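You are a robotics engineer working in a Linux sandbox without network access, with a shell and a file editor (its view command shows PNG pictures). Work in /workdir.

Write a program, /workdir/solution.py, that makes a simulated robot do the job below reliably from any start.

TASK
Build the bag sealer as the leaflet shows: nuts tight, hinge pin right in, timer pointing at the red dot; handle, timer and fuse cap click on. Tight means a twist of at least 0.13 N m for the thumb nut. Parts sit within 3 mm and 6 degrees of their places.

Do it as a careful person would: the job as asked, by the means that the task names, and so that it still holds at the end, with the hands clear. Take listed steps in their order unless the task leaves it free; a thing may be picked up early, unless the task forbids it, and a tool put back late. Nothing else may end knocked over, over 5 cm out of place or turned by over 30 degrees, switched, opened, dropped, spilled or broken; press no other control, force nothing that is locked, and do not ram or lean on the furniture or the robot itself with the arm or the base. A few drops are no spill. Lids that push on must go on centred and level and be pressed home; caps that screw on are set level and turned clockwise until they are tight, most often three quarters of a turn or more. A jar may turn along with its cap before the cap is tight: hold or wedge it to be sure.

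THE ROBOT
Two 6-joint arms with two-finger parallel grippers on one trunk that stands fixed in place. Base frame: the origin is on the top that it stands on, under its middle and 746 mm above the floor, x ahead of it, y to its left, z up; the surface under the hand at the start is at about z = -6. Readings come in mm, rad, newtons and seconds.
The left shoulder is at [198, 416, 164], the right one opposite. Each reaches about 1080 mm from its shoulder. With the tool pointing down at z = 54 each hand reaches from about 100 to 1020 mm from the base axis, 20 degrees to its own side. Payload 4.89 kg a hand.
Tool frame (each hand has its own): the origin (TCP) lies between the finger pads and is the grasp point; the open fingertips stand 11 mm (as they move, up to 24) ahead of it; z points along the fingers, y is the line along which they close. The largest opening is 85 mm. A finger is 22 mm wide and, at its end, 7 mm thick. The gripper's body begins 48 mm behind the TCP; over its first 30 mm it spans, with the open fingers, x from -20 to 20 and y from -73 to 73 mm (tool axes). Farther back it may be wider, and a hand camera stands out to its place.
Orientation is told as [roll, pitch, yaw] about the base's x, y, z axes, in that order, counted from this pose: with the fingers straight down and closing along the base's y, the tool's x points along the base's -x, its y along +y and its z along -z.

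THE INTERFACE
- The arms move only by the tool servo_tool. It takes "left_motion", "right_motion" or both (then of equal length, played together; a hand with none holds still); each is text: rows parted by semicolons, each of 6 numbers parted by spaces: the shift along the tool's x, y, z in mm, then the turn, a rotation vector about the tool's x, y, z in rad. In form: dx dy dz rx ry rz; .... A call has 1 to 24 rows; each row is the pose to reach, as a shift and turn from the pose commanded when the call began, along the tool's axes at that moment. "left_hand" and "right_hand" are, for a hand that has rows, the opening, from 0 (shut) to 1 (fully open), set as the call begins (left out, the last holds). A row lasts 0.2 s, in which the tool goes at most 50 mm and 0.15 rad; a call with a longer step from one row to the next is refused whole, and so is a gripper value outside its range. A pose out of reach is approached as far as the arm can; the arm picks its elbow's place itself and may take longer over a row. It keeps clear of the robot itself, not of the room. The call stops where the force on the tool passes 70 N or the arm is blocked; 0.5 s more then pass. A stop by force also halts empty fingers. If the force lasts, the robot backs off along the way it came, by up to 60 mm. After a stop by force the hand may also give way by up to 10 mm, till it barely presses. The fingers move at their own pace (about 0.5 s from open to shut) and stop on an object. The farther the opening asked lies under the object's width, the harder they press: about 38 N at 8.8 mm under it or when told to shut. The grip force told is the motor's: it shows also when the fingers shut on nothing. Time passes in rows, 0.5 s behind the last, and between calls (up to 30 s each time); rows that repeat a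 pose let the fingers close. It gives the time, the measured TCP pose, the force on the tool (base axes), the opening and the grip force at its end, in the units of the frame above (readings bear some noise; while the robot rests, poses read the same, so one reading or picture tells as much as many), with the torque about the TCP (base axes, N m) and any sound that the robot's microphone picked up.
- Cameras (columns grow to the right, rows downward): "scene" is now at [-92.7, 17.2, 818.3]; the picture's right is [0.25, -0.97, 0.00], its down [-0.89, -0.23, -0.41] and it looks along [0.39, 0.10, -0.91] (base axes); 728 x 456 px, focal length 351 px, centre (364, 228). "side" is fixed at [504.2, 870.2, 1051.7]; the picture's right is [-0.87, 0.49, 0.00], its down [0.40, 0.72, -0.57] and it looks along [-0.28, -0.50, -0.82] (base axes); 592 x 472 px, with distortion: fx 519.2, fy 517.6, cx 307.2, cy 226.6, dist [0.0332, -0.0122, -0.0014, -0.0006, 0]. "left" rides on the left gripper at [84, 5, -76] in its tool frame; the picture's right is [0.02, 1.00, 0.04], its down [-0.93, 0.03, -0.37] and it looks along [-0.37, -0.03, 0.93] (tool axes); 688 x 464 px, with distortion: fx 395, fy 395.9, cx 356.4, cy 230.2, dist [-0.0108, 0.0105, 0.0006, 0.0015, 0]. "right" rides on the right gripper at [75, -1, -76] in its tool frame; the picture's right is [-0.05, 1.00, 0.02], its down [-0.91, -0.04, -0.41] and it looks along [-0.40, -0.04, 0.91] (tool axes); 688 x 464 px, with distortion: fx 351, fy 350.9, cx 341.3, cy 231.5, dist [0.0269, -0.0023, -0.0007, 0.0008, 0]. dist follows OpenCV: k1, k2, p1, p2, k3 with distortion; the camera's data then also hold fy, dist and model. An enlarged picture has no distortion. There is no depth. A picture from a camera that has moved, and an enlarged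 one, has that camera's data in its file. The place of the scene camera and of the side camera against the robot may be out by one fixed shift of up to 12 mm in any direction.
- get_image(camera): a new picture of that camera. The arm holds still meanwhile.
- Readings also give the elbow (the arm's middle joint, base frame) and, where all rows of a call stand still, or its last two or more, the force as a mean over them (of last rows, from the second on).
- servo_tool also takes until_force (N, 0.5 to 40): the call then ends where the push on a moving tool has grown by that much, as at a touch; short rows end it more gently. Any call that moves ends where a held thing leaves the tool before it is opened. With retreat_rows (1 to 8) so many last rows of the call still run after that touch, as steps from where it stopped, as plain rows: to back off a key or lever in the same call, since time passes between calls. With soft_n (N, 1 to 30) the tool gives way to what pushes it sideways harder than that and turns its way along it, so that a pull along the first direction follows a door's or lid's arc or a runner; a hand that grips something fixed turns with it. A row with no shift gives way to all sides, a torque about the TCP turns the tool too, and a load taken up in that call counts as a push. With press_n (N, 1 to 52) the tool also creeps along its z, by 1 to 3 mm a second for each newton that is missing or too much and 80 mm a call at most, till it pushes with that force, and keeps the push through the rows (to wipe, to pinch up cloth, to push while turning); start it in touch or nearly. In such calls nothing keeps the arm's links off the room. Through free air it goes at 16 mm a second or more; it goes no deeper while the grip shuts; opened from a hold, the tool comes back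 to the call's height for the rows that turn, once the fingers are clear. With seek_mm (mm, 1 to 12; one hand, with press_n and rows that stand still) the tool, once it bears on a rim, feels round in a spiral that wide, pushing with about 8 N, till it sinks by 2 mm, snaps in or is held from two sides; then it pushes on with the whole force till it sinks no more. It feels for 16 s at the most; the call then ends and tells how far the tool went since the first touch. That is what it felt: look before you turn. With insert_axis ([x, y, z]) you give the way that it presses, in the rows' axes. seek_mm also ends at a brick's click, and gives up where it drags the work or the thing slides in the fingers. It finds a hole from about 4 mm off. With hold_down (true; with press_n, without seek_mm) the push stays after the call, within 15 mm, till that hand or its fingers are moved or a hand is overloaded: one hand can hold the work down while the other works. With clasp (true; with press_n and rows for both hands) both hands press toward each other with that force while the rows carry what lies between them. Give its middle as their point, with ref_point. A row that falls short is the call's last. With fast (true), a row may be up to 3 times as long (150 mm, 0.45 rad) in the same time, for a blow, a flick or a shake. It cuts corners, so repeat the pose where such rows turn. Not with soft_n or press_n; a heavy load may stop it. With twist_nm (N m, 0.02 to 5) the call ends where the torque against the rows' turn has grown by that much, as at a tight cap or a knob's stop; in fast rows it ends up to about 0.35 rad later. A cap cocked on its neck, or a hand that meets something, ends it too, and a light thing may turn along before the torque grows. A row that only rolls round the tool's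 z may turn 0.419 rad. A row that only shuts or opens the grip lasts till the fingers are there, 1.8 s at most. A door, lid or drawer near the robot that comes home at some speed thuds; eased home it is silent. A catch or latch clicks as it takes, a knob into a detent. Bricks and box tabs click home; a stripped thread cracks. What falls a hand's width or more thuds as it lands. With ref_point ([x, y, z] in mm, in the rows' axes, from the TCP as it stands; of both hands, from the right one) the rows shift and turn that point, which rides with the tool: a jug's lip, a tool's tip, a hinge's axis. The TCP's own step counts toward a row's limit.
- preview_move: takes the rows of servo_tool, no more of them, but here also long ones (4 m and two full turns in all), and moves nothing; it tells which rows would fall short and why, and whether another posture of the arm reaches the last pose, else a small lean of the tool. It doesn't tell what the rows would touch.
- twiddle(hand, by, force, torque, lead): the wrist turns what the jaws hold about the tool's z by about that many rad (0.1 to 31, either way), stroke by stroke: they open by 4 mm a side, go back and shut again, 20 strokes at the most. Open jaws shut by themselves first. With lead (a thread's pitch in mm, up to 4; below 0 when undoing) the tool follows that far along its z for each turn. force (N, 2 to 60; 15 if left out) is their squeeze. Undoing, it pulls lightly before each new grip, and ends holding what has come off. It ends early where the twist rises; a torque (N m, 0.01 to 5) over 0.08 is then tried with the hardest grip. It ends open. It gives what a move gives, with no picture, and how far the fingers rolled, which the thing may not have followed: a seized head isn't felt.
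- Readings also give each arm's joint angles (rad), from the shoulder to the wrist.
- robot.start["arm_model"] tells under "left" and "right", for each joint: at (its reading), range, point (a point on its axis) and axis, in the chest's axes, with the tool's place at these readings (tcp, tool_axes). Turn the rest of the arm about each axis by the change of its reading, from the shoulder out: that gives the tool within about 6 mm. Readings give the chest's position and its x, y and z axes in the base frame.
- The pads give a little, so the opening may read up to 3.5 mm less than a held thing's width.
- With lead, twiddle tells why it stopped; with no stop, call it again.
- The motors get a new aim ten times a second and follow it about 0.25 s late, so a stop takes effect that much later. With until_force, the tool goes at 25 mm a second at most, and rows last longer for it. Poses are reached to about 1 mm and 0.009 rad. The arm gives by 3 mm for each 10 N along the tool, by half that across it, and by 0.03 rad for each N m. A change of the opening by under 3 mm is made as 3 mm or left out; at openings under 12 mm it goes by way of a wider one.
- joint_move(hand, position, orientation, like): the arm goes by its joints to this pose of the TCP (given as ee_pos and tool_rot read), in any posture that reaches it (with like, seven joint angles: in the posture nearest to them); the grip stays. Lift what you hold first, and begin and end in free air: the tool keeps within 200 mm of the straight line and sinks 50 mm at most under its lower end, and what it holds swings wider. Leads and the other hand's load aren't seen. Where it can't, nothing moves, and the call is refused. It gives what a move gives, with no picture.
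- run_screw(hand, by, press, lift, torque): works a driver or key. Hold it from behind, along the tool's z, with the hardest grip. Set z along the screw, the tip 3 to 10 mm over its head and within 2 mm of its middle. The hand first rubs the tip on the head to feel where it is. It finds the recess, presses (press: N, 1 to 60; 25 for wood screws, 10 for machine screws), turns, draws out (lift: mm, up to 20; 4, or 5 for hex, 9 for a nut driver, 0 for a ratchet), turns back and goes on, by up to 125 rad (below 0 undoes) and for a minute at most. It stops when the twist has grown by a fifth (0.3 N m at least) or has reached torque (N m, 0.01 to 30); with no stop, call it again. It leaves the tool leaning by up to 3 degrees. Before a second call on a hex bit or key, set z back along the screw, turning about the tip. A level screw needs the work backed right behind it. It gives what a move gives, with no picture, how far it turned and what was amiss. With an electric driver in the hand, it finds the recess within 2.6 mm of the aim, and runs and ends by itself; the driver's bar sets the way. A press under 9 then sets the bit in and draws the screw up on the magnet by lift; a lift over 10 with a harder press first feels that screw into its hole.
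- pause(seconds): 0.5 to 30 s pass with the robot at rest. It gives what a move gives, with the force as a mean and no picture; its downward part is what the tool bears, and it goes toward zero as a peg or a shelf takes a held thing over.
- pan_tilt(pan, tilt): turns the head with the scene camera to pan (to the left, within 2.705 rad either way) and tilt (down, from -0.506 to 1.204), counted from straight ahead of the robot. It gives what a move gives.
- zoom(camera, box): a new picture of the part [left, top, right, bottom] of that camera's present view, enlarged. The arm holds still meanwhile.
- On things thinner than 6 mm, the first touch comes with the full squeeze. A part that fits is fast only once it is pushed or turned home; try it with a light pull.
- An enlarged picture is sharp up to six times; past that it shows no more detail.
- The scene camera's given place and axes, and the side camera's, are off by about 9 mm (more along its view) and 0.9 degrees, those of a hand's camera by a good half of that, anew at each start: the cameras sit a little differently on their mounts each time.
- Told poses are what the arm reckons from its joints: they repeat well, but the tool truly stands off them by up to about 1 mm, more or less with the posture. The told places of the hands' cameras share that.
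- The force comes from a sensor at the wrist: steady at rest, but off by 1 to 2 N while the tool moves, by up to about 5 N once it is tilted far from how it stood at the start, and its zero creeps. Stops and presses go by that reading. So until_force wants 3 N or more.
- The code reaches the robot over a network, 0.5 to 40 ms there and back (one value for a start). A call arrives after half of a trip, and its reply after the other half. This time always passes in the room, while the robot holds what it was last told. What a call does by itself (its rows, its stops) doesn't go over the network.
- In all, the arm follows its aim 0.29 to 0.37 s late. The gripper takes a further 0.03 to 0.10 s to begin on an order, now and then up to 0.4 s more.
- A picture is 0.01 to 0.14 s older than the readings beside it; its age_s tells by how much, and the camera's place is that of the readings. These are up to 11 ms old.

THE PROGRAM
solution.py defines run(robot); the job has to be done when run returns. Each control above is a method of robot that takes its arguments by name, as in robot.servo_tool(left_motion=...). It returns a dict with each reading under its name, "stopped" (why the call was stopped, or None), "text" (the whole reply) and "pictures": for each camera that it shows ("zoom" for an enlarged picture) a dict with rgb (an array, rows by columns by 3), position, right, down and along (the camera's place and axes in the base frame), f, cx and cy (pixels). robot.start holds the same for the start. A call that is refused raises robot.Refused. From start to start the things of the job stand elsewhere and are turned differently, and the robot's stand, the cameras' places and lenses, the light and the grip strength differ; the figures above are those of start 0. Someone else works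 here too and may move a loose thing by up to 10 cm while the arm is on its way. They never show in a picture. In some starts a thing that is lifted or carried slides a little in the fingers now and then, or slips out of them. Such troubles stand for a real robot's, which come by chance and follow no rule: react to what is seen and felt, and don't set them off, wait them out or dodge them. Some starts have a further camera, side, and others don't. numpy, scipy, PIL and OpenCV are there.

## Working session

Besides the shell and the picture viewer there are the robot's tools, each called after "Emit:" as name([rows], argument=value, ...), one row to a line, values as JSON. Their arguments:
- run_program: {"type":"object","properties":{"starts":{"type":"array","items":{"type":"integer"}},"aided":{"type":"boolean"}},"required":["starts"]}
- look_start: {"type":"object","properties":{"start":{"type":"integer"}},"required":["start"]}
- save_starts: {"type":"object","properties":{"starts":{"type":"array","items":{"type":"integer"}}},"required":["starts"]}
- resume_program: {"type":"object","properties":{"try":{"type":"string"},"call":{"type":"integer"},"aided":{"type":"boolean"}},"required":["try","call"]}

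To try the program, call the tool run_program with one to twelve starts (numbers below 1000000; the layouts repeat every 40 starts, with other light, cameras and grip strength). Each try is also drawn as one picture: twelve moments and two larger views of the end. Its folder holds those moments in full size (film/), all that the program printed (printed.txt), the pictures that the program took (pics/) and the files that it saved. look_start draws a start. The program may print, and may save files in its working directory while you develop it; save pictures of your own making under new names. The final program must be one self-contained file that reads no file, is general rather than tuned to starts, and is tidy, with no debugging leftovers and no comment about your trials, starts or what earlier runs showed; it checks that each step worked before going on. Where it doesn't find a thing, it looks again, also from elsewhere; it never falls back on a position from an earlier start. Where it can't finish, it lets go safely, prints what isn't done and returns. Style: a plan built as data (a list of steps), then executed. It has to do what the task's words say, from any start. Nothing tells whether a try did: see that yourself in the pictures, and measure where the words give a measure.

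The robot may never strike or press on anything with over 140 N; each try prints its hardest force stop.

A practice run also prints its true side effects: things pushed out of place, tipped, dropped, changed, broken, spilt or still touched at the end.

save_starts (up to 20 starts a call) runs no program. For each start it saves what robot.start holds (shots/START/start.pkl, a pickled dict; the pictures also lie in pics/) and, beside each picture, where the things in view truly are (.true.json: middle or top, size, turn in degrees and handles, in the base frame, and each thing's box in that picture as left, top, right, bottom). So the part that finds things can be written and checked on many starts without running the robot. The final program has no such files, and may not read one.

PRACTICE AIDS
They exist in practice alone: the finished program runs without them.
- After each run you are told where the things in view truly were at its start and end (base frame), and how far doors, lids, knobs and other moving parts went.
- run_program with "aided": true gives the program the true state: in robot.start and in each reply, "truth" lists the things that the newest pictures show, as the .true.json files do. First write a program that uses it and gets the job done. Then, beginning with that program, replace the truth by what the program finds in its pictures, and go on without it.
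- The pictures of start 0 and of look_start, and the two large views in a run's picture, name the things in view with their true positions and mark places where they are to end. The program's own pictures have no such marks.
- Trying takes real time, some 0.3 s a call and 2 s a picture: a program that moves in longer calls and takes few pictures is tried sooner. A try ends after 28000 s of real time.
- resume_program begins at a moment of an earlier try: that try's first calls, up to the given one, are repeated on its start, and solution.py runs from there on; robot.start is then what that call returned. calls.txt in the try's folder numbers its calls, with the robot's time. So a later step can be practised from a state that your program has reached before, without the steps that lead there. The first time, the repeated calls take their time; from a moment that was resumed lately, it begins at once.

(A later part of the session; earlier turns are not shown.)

Emit:
run_program(starts=[9,1,6,18], aided=true)

```text
start 9: the program ran to its end; ended at 289 s after 289 calls; force stops 0; side effects: none; picture: runs/006_start9/film.png
truly, at the start (base frame, mm): sealer body middle [258.0, -95.0, 47.0], turned 24.0 degrees; insulating bar middle [303.0, -361.0, 19.0], turned 168.0 degrees; heating strip middle [323.0, 76.0, 15.0], turned -2.0 degrees; non-stick cover middle [308.0, -431.0, 15.0], turned -7.0 degrees; clamp strip middle [332.0, 167.0, 16.0], turned 160.0 degrees; clamp strip middle [326.0, 119.0, 16.0], turned 173.0 degrees; ceramic fuse middle [336.0, 196.0, 21.0], turned -166.0 degrees; pressure arm middle [306.0, -527.0, 26.0], turned -21.0 degrees; hinge pin middle [461.0, 195.0, 12.0], turned -92.0 degrees; thumb nut middle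 [228.0, 229.0, 11.0], turned -178.0 degrees; thumb nut middle [92.0, 260.0, 2.0], turned 21.0 degrees; thumb nut middle [377.0, 203.0, 11.0], turned 145.0 degrees; thumb nut middle [333.0, 261.0, 11.0], turned -154.0 degrees; fuse cap middle [204.0, 124.0, 17.0], turned -164.0 degrees; timer knob middle [195.0, 221.0, 14.0], turned 173.0 degrees; arm handle middle [428.0, 271.0, 21.0], turned -131.0 degrees
truly, at the end (base frame, mm): sealer body middle [258.0, -95.0, 47.0], turned 24.0 degrees; insulating bar middle [303.0, -361.0, 19.0], turned 168.0 degrees; heating strip middle [323.0, 76.0, 15.0], turned -2.0 degrees; non-stick cover middle [308.0, -431.0, 15.0], turned -7.0 degrees; clamp strip middle [332.0, 167.0, 16.0], turned 160.0 degrees; clamp strip middle [326.0, 119.0, 16.0], turned 173.0 degrees; ceramic fuse middle [336.0, 196.0, 21.0], turned -166.0 degrees; pressure arm middle [306.0, -527.0, 26.0], turned -21.0 degrees; hinge pin middle [461.0, 195.0, 12.0], turned -92.0 degrees; thumb nut middle [228.0, 229.0, 11.0], turned -178.0 degrees; thumb nut middle [92.0, 260.0, 2.0], turned 21.0 degrees; thumb nut middle [377.0, 203.0, 11.0], turned 145.0 degrees; thumb nut middle [333.0, 261.0, 11.0], turned -154.0 degrees; fuse cap middle [204.0, 124.0, 17.0], turned -164.0 degrees; timer knob middle [195.0, 221.0, 14.0], turned 173.0 degrees; arm handle middle [428.0, 271.0, 21.0], turned -131.0 degrees
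.576] F=[1.1, 0.5, 0.4] T=[-0.06, 0.1, 0.07] gap=84.7/0.1 
   #232 t=225.8 servo_tool {} l n=24 p=[115.2, 840.5, 239.7] r=[-0.038, -0.126, -0.527] F=[-0.4, 0.3, -0.5] T=[-0.06, -0.07, 0.02] gap=85.2/0.0 
   #233 t=228.1 servo_tool {} l n=8 p=[-162.9, 871.6, 279.0] r=[0.005, 0.0, -0.03] F=[0.1, -0.2, -0.5] T=[0.03, 0.02, 0.01] gap=85.2/0.0 
   #234 t=231.7 servo_tool {} r n=15 p=[262.6, 230.1, 125.3] r=[-0.005, -0.405, -3.142] F=[-0.5, 0.2, -0.2] T=[0.01, -0.04, 0.02] gap=84.7/0.0 
   #237 t=237.3 servo_tool {} r n=24 p=[319.6, -425.8, 242.5] r=[-0.007, 0.3, 1.571] F=[0.0, 0.3, 0.2] T=[-0.03, 0.06, 0.02] gap=84.7/0.1 
   #238 t=238.2 servo_tool {} r n=1 p=[320.6, -426.2, 242.3] r=[0.0, 0.296, 1.573] F=[0.3, 0.5, -0.4] T=[-0.09, 0.11, 0.01] gap=84.7/0.1 
   #249 t=244.1 servo_tool {} r n=24 p=[314.0, -313.1, 163.4] r=[-0.438, -0.33, -0.728] F=[-0.5, -0.1, -0.4] T=[-0.02, 0.02, 0.08] gap=84.7/0.1 
   #250 t=246.8 servo_tool {} r n=10 p=[296.5, -276.5, 137.8] r=[-0.002, -0.653, -1.567] F=[-0.7, 0.1, -0.4] T=[-0.05, 0.0, 0.1] gap=84.7/0.0 
   #261 t=252.7 servo_tool {} r n=24 p=[330.2, -445.0, 135.7] r=[0.281, 0.338, 0.422] F=[0.9, 0.3, 0.1] T=[0.0, 0.11, 0.05] gap=84.7/0.0 
   #262 t=256.8 servo_tool {} r n=17 p=[318.6, -566.5, 160.6] r=[-0.002, -0.496, 1.571] F=[1.6, 1.3, 0.3] T=[-0.14, 0.17, 0.1] gap=84.7/0.0 
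   #273 t=261.1 servo_tool {} r n=15 p=[431.1, -266.9, 419.4] r=[0.005, -0.003, 2.824] F=[-0.2, -0.3, -0.5] T=[0.06, -0.02, 0.01] gap=84.7/0.0 
   #274 t=266.6 servo_tool {} l n=24 p=[488.6, 679.4, 266.4] r=[0.174, 0.03, -0.279] F=[-0.2, 0.1, -0.2] T=[-0.03, -0.05, 0.01] gap=85.2/0.1 
   #275 t=272.0 servo_tool {} l n=24 p=[484.3, -112.9, 241.5] r=[0.15, -0.316, -0.546] F=[-0.2, 1.0, -0.9] T=[-0.15, -0.1, -0.05] gap=85.2/0.0 
   #276 t=274.9 servo_tool {} l n=13 p=[215.6, -324.3, 202.1] r=[0.003, -0.398, -0.599] F=[-0.6, 1.3, -1.0] T=[-0.18, -0.13, -0.05] gap=85.2/0.0 left hand out of reach, approached as far as the arm can: row 11 (row 11: the arm would meet the other arm; short by 15.0 mm and 0.0 rad)
the left arm fell short of its way
   #277 t=278.2 servo_tool {} l n=12 p=[385.5, 35.5, 276.6] r=[-0.007, 0.0, 0.028] F=[-0.2, 0.2, -0.5] T=[-0.04, -0.05, 0.02] gap=85.2/0.0 
   #278 t=283.7 servo_tool {} r n=24 p=[466.2, -351.0, 292.0] r=[-0.117, 0.18, -0.44] F=[-0.2, -0.4, 0.0] T=[0.09, -0.01, 0.01] gap=84.7/0.0 
   #279 t=288.8 servo_tool {} r n=22 p=[449.9, -418.6, 192.8] r=[0.001, -0.405, -3.14] F=[0.5, 0.1, 0.1] T=[0.04, 0.09, 0.02] gap=84.7/0.1

start 1: the program ran to its end; ended at 238 s after 285 calls; force stops 0; side effects: none; picture: runs/006_start1/film.png
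truly, at the start (base frame, mm): sealer body middle [408.0, 97.0, 48.0], turned -138.0 degrees; insulating bar middle [316.0, -113.0, 20.0], turned 174.0 degrees; heating strip middle [423.0, 317.0, 17.0], turned 2.0 degrees; non-stick cover middle [314.0, -192.0, 17.0], turned -2.0 degrees; clamp strip middle [434.0, 410.0, 17.0], turned -1.0 degrees; clamp strip middle [429.0, 359.0, 17.0], turned 180.0 degrees; ceramic fuse middle [455.0, 443.0, 22.0], turned 121.0 degrees; pressure arm middle [233.0, -254.0, 28.0], turned -4.0 degrees; hinge pin middle [571.0, 420.0, 13.0], turned -98.0 degrees; thumb nut middle [303.0, 359.0, 12.0], turned 86.0 degrees; thumb nut middle [280.0, 510.0, 3.0], turned 10.0 degrees; thumb nut middle [362.0, 477.0, 12.0], turned -114.0 degrees; thumb nut middle [362.0, 522.0, 12.0], turned -60.0 degrees; fuse cap middle [446.0, 261.0, 8.0], turned -13.0 degrees; timer knob middle [500.0, 508.0, 15.0], turned -134.0 degrees; arm handle middle [615.0, 496.0, 22.0], turned 62.0 degrees
truly, at the end (base frame, mm): sealer body middle [408.0, 97.0, 48.0], turned -138.0 degrees; insulating bar middle [316.0, -113.0, 20.0], turned 174.0 degrees; heating strip middle [423.0, 317.0, 17.0], turned 2.0 degrees; non-stick cover middle [314.0, -192.0, 17.0], turned -2.0 degrees; clamp strip middle [434.0, 410.0, 17.0], turned -1.0 degrees; clamp strip middle [429.0, 359.0, 17.0], turned 180.0 degrees; ceramic fuse middle [455.0, 443.0, 22.0], turned 121.0 degrees; pressure arm middle [233.0, -254.0, 28.0], turned -4.0 degrees; hinge pin middle [571.0, 420.0, 13.0], turned -98.0 degrees; thumb nut middle [303.0, 359.0, 12.0], turned 86.0 degrees; thumb nut middle [280.0, 510.0, 3.0], turned 10.0 degrees; thumb nut middle [362.0, 477.0, 12.0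], turned -114.0 degrees; thumb nut middle [362.0, 522.0, 12.0], turned -60.0 degrees; fuse cap middle [446.0, 261.0, 8.0], turned -13.0 degrees; timer knob middle [500.0, 508.0, 15.0], turned -134.0 degrees; arm handle middle [615.0, 496.0, 22.0], turned 62.0 degrees
.847] F=[0.2, -0.5, -0.2] T=[0.07, 0.03, -0.02] gap=85.1/0.0 
   #209 t=173.4 servo_tool {} r n=15 p=[576.5, 419.3, 125.9] r=[0.002, -0.551, 0.967] F=[-1.2, -0.9, 1.0] T=[0.02, -0.11, -0.04] gap=85.1/0.1 
skip one 1.5092163557915228
   #212 t=178.9 servo_tool {} l n=24 p=[479.5, 671.9, 130.0] r=[-0.173, -0.406, -1.064] F=[-1.1, 1.3, 0.6] T=[-0.17, -0.15, 0.03] gap=85.1/0.0 
   #213 t=181.2 servo_tool {} l n=8 p=[506.2, 603.9, 101.8] r=[0.004, -0.557, -1.574] F=[-0.8, 1.6, -0.4] T=[-0.25, -0.13, 0.03] gap=85.1/0.1 
   #216 t=184.3 servo_tool {} l n=12 p=[415.6, 540.2, 104.3] r=[-0.002, -0.499, -0.3] F=[-1.5, -0.1, 0.7] T=[0.03, -0.14, 0.07] gap=85.1/0.0 
   #219 t=186.5 servo_tool {} r n=7 p=[512.5, 423.3, 119.7] r=[0.002, -0.544, 1.571] F=[0.4, 0.9, 1.0] T=[-0.18, 0.06, 0.01] gap=85.1/0.1 
   #222 t=190.6 servo_tool {} r n=16 p=[585.1, -117.9, 262.3] r=[0.0, -0.005, 0.946] F=[0.1, 0.0, 0.2] T=[0.0, 0.03, 0.01] gap=85.1/0.1 
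   #223 t=196.0 servo_tool {} l n=24 p=[531.3, 532.1, 116.8] r=[0.25, -0.033, 2.305] F=[0.2, 1.1, -0.7] T=[-0.19, 0.03, -0.01] gap=85.1/0.0 
   #224 t=198.7 servo_tool {} l n=10 p=[581.2, 501.8, 113.4] r=[-0.007, -0.403, -3.133] F=[-0.2, 1.9, -0.9] T=[-0.26, 0.02, 0.04] gap=85.1/0.0 
   #227 t=204.0 servo_tool {} l n=23 p=[301.8, -210.7, 244.1] r=[-0.002, 0.304, 1.567] F=[-0.3, 1.1, -0.2] T=[-0.16, -0.06, -0.01] gap=85.1/0.1 
   #238 t=208.5 servo_tool {} l n=16 p=[538.9, 261.8, 277.4] r=[0.005, -0.002, 2.484] F=[-0.3, 0.7, 0.1] T=[-0.11, -0.06, -0.01] gap=85.1/0.1 
   #239 t=213.9 servo_tool {} r n=24 p=[308.5, -35.2, 147.7] r=[-0.087, -0.616, -1.445] F=[0.4, -1.5, -1.4] T=[0.08, 0.07, -0.03] gap=85.1/0.1 
   #240 t=215.2 servo_tool {} r n=3 p=[297.9, -35.8, 145.7] r=[0.0, -0.653, -1.574] F=[0.6, -1.9, -1.3] T=[0.11, 0.08, -0.03] gap=85.1/0.1 
   #251 t=221.1 servo_tool {} r n=24 p=[376.5, -205.2, 156.4] r=[0.246, 0.387, 0.71] F=[1.9, 0.9, -0.6] T=[-0.13, 0.27, 0.08] gap=85.1/0.0 
   #252 t=225.3 servo_tool {} r n=18 p=[403.2, -294.9, 167.1] r=[0.002, -0.503, 2.169] F=[1.2, 1.7, 0.3] T=[-0.23, 0.15, 0.14] gap=85.1/0.1 
   #263 t=231.3 servo_tool {} l n=24 p=[312.7, -44.9, 194.6] r=[-0.143, -0.273, 0.178] F=[-0.8, -0.9, 0.0] T=[0.13, -0.11, 0.07] gap=85.1/0.1 
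   #264 t=233.9 servo_tool {} l n=10 p=[186.8, -94.0, 177.8] r=[-0.005, -0.396, -0.594] F=[-0.8, 0.3, 0.9] T=[0.0, -0.09, 0.03] gap=85.1/0.0 
   #275 t=237.0 servo_tool {} r n=10 p=[455.2, -173.4, 200.8] r=[0.0, -0.396, -3.14] F=[1.8, 0.5, 0.1] T=[-0.04, 0.22, 0.07] gap=85.1/0.1

start 6: the program ran to its end; ended at 256 s after 274 calls; force stops 0; side effects: none; picture: runs/006_start6/film.png
truly, at the start (base frame, mm): sealer body middle [343.0, -105.0, 42.0], turned -146.0 degrees; insulating bar middle [388.0, -361.0, 13.0], turned -174.0 degrees; heating strip middle [332.0, 121.0, 10.0], turned 32.0 degrees; non-stick cover middle [386.0, -437.0, 10.0], turned 6.0 degrees; clamp strip middle [314.0, 203.0, 10.0], turned 19.0 degrees; clamp strip middle [325.0, 170.0, 10.0], turned -160.0 degrees; ceramic fuse middle [296.0, 230.0, 15.0], turned -60.0 degrees; pressure arm middle [391.0, -525.0, 25.0], turned 6.0 degrees; hinge pin middle [430.0, 277.0, 7.0], turned -75.0 degrees; thumb nut middle [196.0, 224.0, 6.0], turned 97.0 degrees; thumb nut middle [243.0, 340.0, -1.0], turned 12.0 degrees; thumb nut middle [340.0, 268.0, 6.0], turned 120.0 degrees; thumb nut middle [252.0, 294.0, 6.0], turned 169.0 degrees; fuse cap middle [144.0, 187.0, 3.0], turned -62.0 degrees; timer knob middle [136.0, 304.0, 4.0], turned 115.0 degrees; arm handle middle [514.0, 369.0, 7.0], turned 16.0 degrees
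truly, at the end (base frame, mm): sealer body middle [343.0, -105.0, 42.0], turned -146.0 degrees; insulating bar middle [388.0, -361.0, 13.0], turned -174.0 degrees; heating strip middle [332.0, 121.0, 10.0], turned 32.0 degrees; non-stick cover middle [386.0, -437.0, 10.0], turned 6.0 degrees; clamp strip middle [314.0, 203.0, 10.0], turned 19.0 degrees; clamp strip middle [325.0, 170.0, 10.0], turned -160.0 degrees; ceramic fuse middle [296.0, 230.0, 15.0], turned -60.0 degrees; pressure arm middle [391.0, -525.0, 25.0], turned 6.0 degrees; hinge pin middle [430.0, 277.0, 7.0], turned -75.0 degrees; thumb nut middle [196.0, 224.0, 6.0], turned 97.0 degrees; thumb nut middle [243.0, 340.0, -1.0], turned 12.0 degrees; thumb nut middle [340.0, 268.0, 6.0], turned 120.0 degrees; thumb nut middle [252.0, 294.0, 6.0], turned 169.0 degrees; fuse cap middle [144.0, 187.0, 3.0], turned -62.0 degrees; timer knob middle [136.0, 304.0, 4.0], turned 115.0 degrees; arm handle middle [514.0, 369.0, 7.0], turned 16.0 degrees
/0.1 
   #210 t=188.5 servo_tool {} r n=14 p=[502.0, 283.3, 113.6] r=[-0.005, -0.548, 1.574] F=[0.9, -1.1, -0.6] T=[0.17, 0.07, 0.02] gap=85.0/0.1 
skip one -28.718675103392115
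skip one -85.34980084148302
   #213 t=192.5 servo_tool {} r n=16 p=[537.6, -261.6, 277.1] r=[0.002, -0.004, 0.815] F=[1.1, 0.2, 0.1] T=[-0.03, 0.15, 0.02] gap=85.0/0.0 
   #214 t=197.9 servo_tool {} l n=24 p=[128.4, 212.9, 88.5] r=[0.305, -0.06, 0.122] F=[0.7, 1.7, 0.1] T=[-0.28, 0.05, 0.01] gap=85.0/0.0 
   #215 t=200.6 servo_tool {} l n=10 p=[61.5, 255.5, 95.3] r=[0.002, -0.498, 0.6] F=[1.0, 1.2, -0.8] T=[-0.14, 0.06, -0.04] gap=85.0/0.0 
   #218 t=206.2 servo_tool {} l n=24 p=[384.8, 666.5, 233.0] r=[0.002, -0.139, 2.939] F=[-0.3, -0.4, -0.1] T=[0.05, -0.08, -0.01] gap=85.0/0.1 
   #219 t=210.5 servo_tool {} l n=14 p=[81.3, 922.6, 278.7] r=[-0.003, 0.002, -2.444] F=[-0.1, 0.3, 0.0] T=[-0.05, -0.02, 0.02] gap=85.0/0.0 
   #220 t=215.5 servo_tool {} r n=22 p=[151.1, 219.6, 109.3] r=[0.004, -0.543, 1.868] F=[1.4, -1.0, -0.5] T=[0.15, 0.13, 0.04] gap=85.0/0.0 
   #223 t=218.1 servo_tool {} l n=8 p=[-163.8, 871.0, 275.9] r=[0.003, 0.002, -1.941] F=[0.0, 0.4, -0.2] T=[-0.08, -0.02, 0.01] gap=85.0/0.1 
   #224 t=221.3 servo_tool {} r n=13 p=[204.4, 291.3, 122.0] r=[-0.004, -0.405, -3.142] F=[0.8, 0.0, -0.1] T=[-0.02, 0.11, -0.02] gap=85.0/0.1 
   #227 t=226.8 servo_tool {} r n=24 p=[368.8, -424.8, 242.2] r=[-0.009, 0.297, 1.567] F=[1.2, -0.3, 0.6] T=[0.07, 0.19, -0.04] gap=85.0/0.0 
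   #228 t=227.8 servo_tool {} r n=2 p=[370.0, -424.9, 243.3] r=[0.002, 0.297, 1.573] F=[0.8, -0.4, 0.4] T=[0.05, 0.13, -0.04] gap=85.0/0.0 
   #239 t=233.4 servo_tool {} r n=24 p=[401.9, -314.8, 163.2] r=[-0.391, -0.428, -0.862] F=[0.6, -0.2, 0.9] T=[0.12, 0.07, 0.0] gap=85.0/0.0 
   #240 t=235.7 servo_tool {} r n=8 p=[401.4, -281.3, 140.8] r=[0.0, -0.651, -1.575] F=[1.0, -0.2, 0.9] T=[0.13, 0.12, -0.04] gap=85.0/0.0 
   #251 t=241.3 servo_tool {} r n=24 p=[353.5, -484.3, 139.8] r=[0.316, 0.194, 0.368] F=[0.5, -0.5, -0.1] T=[0.06, 0.06, -0.02] gap=85.0/0.1 
   #252 t=244.7 servo_tool {} r n=14 p=[331.3, -561.0, 162.7] r=[-0.002, -0.501, 1.264] F=[0.8, 0.2, -0.3] T=[0.0, 0.06, 0.01] gap=85.0/0.2 
the left arm has no clear way
   #263 t=250.9 servo_tool {} r n=24 p=[428.6, -531.8, 191.1] r=[-0.166, 0.363, -1.281] F=[0.6, -1.2, -0.1] T=[0.14, 0.04, -0.06] gap=85.0/0.1 
   #264 t=255.5 servo_tool {} r n=20 p=[526.5, -452.9, 196.9] r=[-0.005, -0.396, -3.137] F=[0.6, -0.7, 1.0] T=[0.07, 0.04, -0.03] gap=85.0/0.0

start 18: the program ran to its end; ended at 230 s after 279 calls; force stops 0; side effects: none; picture: runs/006_start18/film.png
truly, at the start (base frame, mm): sealer body middle [316.0, -8.0, 49.0], turned 178.0 degrees; insulating bar middle [419.0, -302.0, 22.0], turned -173.0 degrees; heating strip middle [331.0, 115.0, 18.0], turned -169.0 degrees; non-stick cover middle [417.0, -390.0, 18.0], turned 6.0 degrees; clamp strip middle [321.0, 204.0, 19.0], turned 17.0 degrees; clamp strip middle [328.0, 156.0, 19.0], turned 7.0 degrees; pressure arm middle [437.0, -546.0, 9.0], turned -169.0 degrees; hinge pin middle [442.0, 253.0, 15.0], turned -82.0 degrees; thumb nut middle [217.0, 162.0, 14.0], turned 140.0 degrees; thumb nut middle [197.0, 286.0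, 14.0], turned 152.0 degrees; thumb nut middle [310.0, 308.0, 14.0], turned 17.0 degrees; thumb nut middle [246.0, 305.0, 14.0], turned 1.0 degrees; fuse cap middle [229.0, 330.0, 11.0], turned 96.0 degrees; timer knob middle [278.0, 320.0, 17.0], turned -100.0 degrees; arm handle middle [473.0, 214.0, 24.0], turned 19.0 degrees; leaflet middle [643.0, -4.0, 132.0], turned -82.0 degrees
truly, at the end (base frame, mm): sealer body middle [316.0, -8.0, 49.0], turned 178.0 degrees; insulating bar middle [419.0, -302.0, 22.0], turned -173.0 degrees; heating strip middle [331.0, 115.0, 18.0], turned -169.0 degrees; non-stick cover middle [417.0, -390.0, 18.0], turned 6.0 degrees; clamp strip middle [321.0, 204.0, 19.0], turned 17.0 degrees; clamp strip middle [328.0, 156.0, 19.0], turned 7.0 degrees; ceramic fuse middle [316.0, 239.0, 24.0], turned -100.0 degrees; pressure arm middle [437.0, -546.0, 9.0], turned -169.0 degrees; hinge pin middle [442.0, 253.0, 15.0], turned -82.0 degrees; thumb nut middle [217.0, 162.0, 14.0], turned 140.0 degrees; thumb nut middle [197.0, 286.0, 14.0], turned 152.0 degrees; thumb nut middle [310.0, 308.0, 14.0], turned 17.0 degrees; thumb nut middle [246.0, 305.0, 14.0], turned 1.0 degrees; fuse cap middle [229.0, 330.0, 11.0], turned 96.0 degrees; timer knob middle [278.0, 320.0, 17.0], turned -100.0 degrees; arm handle middle [473.0, 214.0, 24.0], turned 19.0 degrees
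, -1.8, 0.4] T=[0.24, 0.06, 0.13] gap=85.1/0.0 
   #202 t=167.9 servo_tool {} r n=3 p=[405.5, 211.8, 142.2] r=[0.004, -0.496, -0.003] F=[0.5, -2.4, 0.2] T=[0.32, 0.07, 0.17] gap=85.1/0.1 
   #205 t=172.0 servo_tool {} r n=17 p=[475.7, 140.4, 138.3] r=[0.0, -0.55, 1.569] F=[-0.7, -0.2, 0.4] T=[-0.08, -0.09, -0.04] gap=85.1/0.1 
skip one 11.830001741153978
   #208 t=175.1 servo_tool {} l n=12 p=[320.4, 392.2, 114.6] r=[0.004, -0.548, -2.175] F=[-1.6, 0.8, 0.5] T=[-0.07, -0.2, 0.12] gap=85.1/0.0 
   #211 t=180.8 servo_tool {} l n=24 p=[-90.3, 880.6, 263.2] r=[-0.002, -0.04, -0.63] F=[0.3, 0.0, 0.5] T=[0.01, 0.04, 0.0] gap=85.1/0.0 
   #212 t=181.9 servo_tool {} l n=2 p=[-163.9, 871.8, 277.4] r=[0.002, -0.003, -0.501] F=[-0.4, 0.1, 0.4] T=[0.01, -0.04, 0.0] gap=85.1/0.0 
   #213 t=185.4 servo_tool {} r n=14 p=[223.1, 280.0, 135.2] r=[-0.002, -0.499, 0.607] F=[0.0, -1.3, 0.5] T=[0.13, 0.01, 0.07] gap=85.1/0.1 
   #216 t=188.3 servo_tool {} r n=11 p=[280.5, 246.3, 131.6] r=[-0.002, -0.552, 1.569] F=[-0.9, -0.3, 0.1] T=[-0.03, -0.09, -0.05] gap=85.1/0.0 
   #219 t=192.0 servo_tool {} r n=15 p=[333.6, 321.8, 141.9] r=[-0.005, -0.401, 3.14] F=[-0.9, -0.1, -0.5] T=[0.01, -0.06, -0.04] gap=85.1/0.0 
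   #222 t=197.5 servo_tool {} r n=24 p=[419.3, -357.9, 250.9] r=[0.0, 0.304, 1.576] F=[-0.2, -0.8, -0.4] T=[0.14, 0.01, -0.01] gap=85.1/0.1 
   #233 t=203.2 servo_tool {} r n=24 p=[419.6, -266.8, 177.6] r=[-0.347, -0.484, -0.951] F=[-0.1, -1.5, -0.3] T=[0.23, 0.01, -0.01] gap=85.1/0.1 
   #234 t=205.2 servo_tool {} r n=7 p=[415.0, -246.3, 161.9] r=[-0.01, -0.649, -1.564] F=[0.2, -1.1, -1.1] T=[0.11, 0.05, -0.04] gap=85.1/0.0 
   #245 t=210.8 servo_tool {} r n=24 p=[384.7, -436.5, 159.5] r=[0.312, 0.133, 0.393] F=[-0.9, -0.1, -0.5] T=[-0.01, -0.09, -0.05] gap=85.1/0.1 
   #246 t=214.1 servo_tool {} r n=13 p=[383.4, -505.9, 181.7] r=[-0.005, -0.501, 1.274] F=[-0.2, -0.6, 0.5] T=[0.0, -0.02, 0.01] gap=85.1/0.0 
   #256 t=219.7 servo_tool {} r n=24 p=[312.7, -320.8, 214.7] r=[0.003, -0.394, -0.6] F=[0.0, -1.9, 0.1] T=[0.3, -0.01, 0.08] gap=85.1/0.1 
   #257 t=220.8 servo_tool {} r n=2 p=[312.7, -320.8, 214.7] r=[-0.002, -0.407, -0.599] F=[-0.3, -1.8, -0.1] T=[0.29, -0.05, 0.09] gap=85.1/0.0 
   #268 t=226.4 servo_tool {} r n=24 p=[470.2, -354.4, 240.5] r=[-0.061, -0.217, -2.339] F=[-0.9, -0.5, -0.7] T=[0.06, -0.08, -0.02] gap=85.1/0.1 
   #269 t=229.7 servo_tool {} r n=13 p=[542.0, -387.7, 214.6] r=[0.0, -0.396, 3.142] F=[-1.2, 0.1, -0.6] T=[-0.03, -0.1, -0.01] gap=85.1/0.1
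```

```bash
cd /workdir; ls -la . src dev runs; wc -l src/*.py dev/*.py
```

```text
.:
total 76
drwxr-xr-x  9 agent agent  4096 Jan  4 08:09 .
drwxr-xr-x 22 root  root   4096 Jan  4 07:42 ..
drwxr-xr-x  2 agent agent  4096 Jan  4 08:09 __pycache__
drwxr-xr-x  2 agent agent  4096 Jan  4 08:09 dev
drwxr-xr-x  2 agent agent  4096 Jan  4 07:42 pics
drwxr-xr-x  8 agent agent  4096 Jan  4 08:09 runs
drwxr-xr-x 48 agent agent  4096 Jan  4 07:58 shots
-rw-r--r--  1 agent agent 37830 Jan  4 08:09 solution.py
drwxr-xr-x  2 agent agent  4096 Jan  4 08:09 src
drwxr-xr-x  3 agent agent  4096 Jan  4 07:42 start0

dev:
total 72
drwxr-xr-x 2 agent agent 4096 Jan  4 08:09 .
drwxr-xr-x 9 agent agent 4096 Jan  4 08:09 ..
-rw-r--r-- 1 agent agent 1300 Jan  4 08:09 dbg.py
-rw-r--r-- 1 agent agent  935 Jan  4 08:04 env.py
-rw-r--r-- 1 agent agent 1972 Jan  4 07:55 lib0.py
-rw-r--r-- 1 agent agent 4652 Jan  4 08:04 meas.py
-rwxr-xr-x 1 agent agent  219 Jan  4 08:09 mk.sh
-rw-r--r-- 1 agent agent  742 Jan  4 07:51 mont.py
-rw-r--r-- 1 agent agent  377 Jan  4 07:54 t2.py
-rw-r--r-- 1 agent agent  941 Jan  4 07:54 t3.py
-rw-r--r-- 1 agent agent  984 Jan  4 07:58 t4.py
-rw-r--r-- 1 agent agent  966 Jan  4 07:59 t5.py
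-rw-r--r-- 1 agent agent 2320 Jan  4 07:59 t6.py
-rw-r--r-- 1 agent agent 1254 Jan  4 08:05 t7.py
-rw-r--r-- 1 agent agent  738 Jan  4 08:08 t8.py
-rw-r--r-- 1 agent agent 1067 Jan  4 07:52 truth.py
-rw-r--r-- 1 agent agent 2764 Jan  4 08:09 x_gather.py

runs:
total 32
drwxr-xr-x 8 agent agent 4096 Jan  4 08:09 .
drwxr-xr-x 9 agent agent 4096 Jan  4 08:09 ..
drwxr-xr-x 4 agent agent 4096 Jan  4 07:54 003_start0
drwxr-xr-x 4 agent agent 4096 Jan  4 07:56 004_start8
drwxr-xr-x 4 agent agent 4096 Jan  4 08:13 006_start1
drwxr-xr-x 4 agent agent 4096 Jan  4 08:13 006_start18
drwxr-xr-x 4 agent agent 4096 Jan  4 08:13 006_start6
drwxr-xr-x 4 agent agent 4096 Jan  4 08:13 006_start9

src:
total 48
drwxr-xr-x 2 agent agent  4096 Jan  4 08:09 .
drwxr-xr-x 9 agent agent  4096 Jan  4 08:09 ..
-rw-r--r-- 1 agent agent  2333 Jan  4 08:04 a_geometry.py
-rw-r--r-- 1 agent agent  3914 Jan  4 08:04 b_shapes.py
-rw-r--r-- 1 agent agent  9761 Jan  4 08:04 c_views.py
-rw-r--r-- 1 agent agent  7303 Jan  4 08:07 e_arms.py
-rw-r--r-- 1 agent agent 10445 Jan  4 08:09 f_rig.py
  100 src/a_geometry.py
   92 src/b_shapes.py
  205 src/c_views.py
  141 src/e_arms.py
  209 src/f_rig.py
   20 dev/dbg.py
   18 dev/env.py
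   37 dev/lib0.py
   60 dev/meas.py
   15 dev/mont.py
    5 dev/t2.py
   18 dev/t3.py
   17 dev/t4.py
   20 dev/t5.py
   47 dev/t6.py
   20 dev/t7.py
   12 dev/t8.py
   18 dev/truth.py
   43 dev/x_gather.py
 1097 total
```

```bash
cd /workdir; cat src/a_geometry.py src/b_shapes.py
```

```text
"""Builds the bag sealer of the leaflet with two arms and their hand cameras.

Parts are found by colour, then placed exactly by fitting edge models to the pictures.
Lengths are in mm, angles in rad; a pose is a 4 x 4 matrix in the base frame.
"""
import itertools
from dataclasses import dataclass, field

import cv2
import numpy as np
from scipy import ndimage
from scipy.spatial import ConvexHull
from scipy.spatial.transform import Rotation

PI = np.pi
EX, EY, EZ = np.eye(3)
HANDS = ("left", "right")
OTHER = {"left": "right", "right": "left"}


class Trouble(Exception):
    """A step has not worked; the message tells what was seen or felt."""


# ---------------------------------------------------------------- geometry

def unit(v):
    v = np.asarray(v, float)
    return v / np.maximum(np.linalg.norm(v, axis=-1, keepdims=True), 1e-9)


def norm(v):
    return np.linalg.norm(v, axis=-1)


def wrap(angle, period=2 * PI):
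    return (angle + period / 2) % period - period / 2


def shift(x=0.0, y=0.0, z=0.0):
    pose = np.eye(4)
    pose[:3, 3] = x, y, z
    return pose


def turn(vector):
    pose = np.eye(4)
    pose[:3, :3] = cv2.Rodrigues(np.asarray(vector, float))[0]
    return pose


def level(place, yaw=0.0):
    return shift(*place) @ turn(yaw * EZ)


def frame(place, x_axis, z_axis):
    """The pose with this z axis whose x axis is as near to x_axis as can be."""
    z = unit(z_axis)
    y = unit(np.cross(z, x_axis))
    pose = shift(*place)
    pose[:3, :3] = np.c_[np.cross(y, z), y, z]
    return pose


def inverse(pose):
    back = np.eye(4)
    back[:3, :3] = pose[:3, :3].T
    back[:3, 3] = -pose[:3, :3].T @ pose[:3, 3]
    return back


def apply(pose, points):
    return np.asarray(points, float) @ pose[:3, :3].T + pose[:3, 3]


def place_of(pose):
    return pose[:3, 3].copy()


def yaw_of(pose):
    return float(np.arctan2(pose[1, 0], pose[0, 0]))


def turn_of(pose):
    return Rotation.from_matrix(pose[:3, :3]).as_rotvec()


def heading(yaw):
    return np.array([np.cos(yaw), np.sin(yaw), 0.0])


def turned_about(pose, point, vector):
    return shift(*point) @ turn(vector) @ shift(*-np.asarray(point)) @ pose


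DOWN = np.diag([-1.0, 1.0, -1.0, 1.0])


def tool_pose(place, yaw=0.0, pitch=0.0, roll=0.0):
    return level(place, yaw) @ turn(pitch * EY) @ turn(roll * EX) @ DOWN
# ---------------------------------------------------------------- shapes

def circle(centre, axis, radius, count):
    """Points on a circle, and the directions from its centre to them."""
    u = unit(np.cross(axis, EX if abs(axis[0]) < 0.9 else EY))
    angle = (np.arange(count) + 0.5) * 2 * PI / count
    out = np.outer(np.cos(angle), u) + np.outer(np.sin(angle), np.cross(axis, u))
    return centre + radius * out, out


def hidden(solids, eye, points, slack=0.25):
    """Which points lie behind one of the convex solids, seen from the eye."""
    gone = np.zeros(len(points), bool)
    rays = points - eye
    for planes in solids:
        start = planes[:, :3] @ eye + planes[:, 3] + slack
        rate = rays @ planes[:, :3].T
        rate[np.abs(rate) < 1e-9] = 1e-9
        cross = -start / rate
        enter = np.where(rate < 0, cross, 0.0).max(1)
        leave = np.where(rate > 0, cross, 1.0).min(1)
        gone |= enter < leave
    return gone


class Shape:
    """Edges, convex solids and coloured spots of a thing, in its own frame."""

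    def __init__(self):
        self.lines, self.rings, self.cones = [], [], []
        self.solids, self.corners, self.spots = [], [], []

    def solid(self, points):
        self.corners += list(points)
        self.solids.append(np.unique(np.round(ConvexHull(points).equations, 5), axis=0))
        return self

    def outline(self, points, closed=True):
        points = np.array(points, float)
        pairs = list(zip(points, np.roll(points, -1, 0)))
        self.lines += pairs if closed else pairs[:-1]
        return self

    def rectangle(self, xs, ys, z):
        return self.outline([(xs[i], ys[j], z) for i, j in ((0, 0), (1, 0), (1, 1), (0, 1))])

    def prism(self, xs, section):
        """A convex section (y, z) drawn out along x."""
        ends = [np.array([(x, y, z) for y, z in section], float) for x in xs]
        self.outline(ends[0]).outline(ends[1])
        self.lines += list(zip(*ends))
        return self.solid(np.vstack(ends))

    def box(self, xs, ys, zs):
        return self.prism(xs, [(ys[i], zs[j]) for i, j in ((0, 0), (1, 0), (1, 1), (0, 1))])

    def ring(self, centre, radius, axis=EZ):
        self.rings.append((np.array(centre, float), axis, radius))
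        return self

    def lathe(self, x, y, profile):
        """A convex profile (radius, z) turned about an upright axis."""
        rims = [(np.array([x, y, z], float), radius) for radius, z in profile]
        for centre, radius in rims:
            self.ring(centre, radius)
        self.cones += [low + high for low, high in zip(rims, rims[1:])]
        return self.solid(np.vstack([circle(c, EZ, r, 16)[0] for c, r in rims]))

    def paint(self, colour, points):
        self.spots += [(colour, np.array(p, float)) for p in points]
        return self

    def edges(self, eye, spacing):
        """Points on all edges and outlines as seen from the eye, and their directions."""
        lines = list(self.lines)
        for low, r0, high, r1 in self.cones:
            away = (eye - low)[:2]
            lean = (r0 + (r1 - r0) * (eye[2] - low[2]) / (high[2] - low[2])) / max(norm(away), 1e-6)
            if abs(lean) < 1:
                for side in (-1, 1):
                    out = heading(np.arctan2(away[1], away[0]) + side * np.arccos(lean))
                    lines.append((low + r0 * out, high + r1 * out))
        points, ways = [], []
        for a, b in lines:
            count = int(round(norm(b - a) / spacing))
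            points.append(a + np.outer((np.arange(count) + 0.5) / max(count, 1), b - a))
            ways.append(np.tile(unit(b - a), (count, 1)))
        for centre, axis, radius in self.rings:
            rim, out = circle(centre, axis, radius, max(10, int(2 * PI * radius / spacing)))
            points.append(rim)
            ways.append(np.cross(axis, out))
        return np.vstack(points), np.vstack(ways)
```

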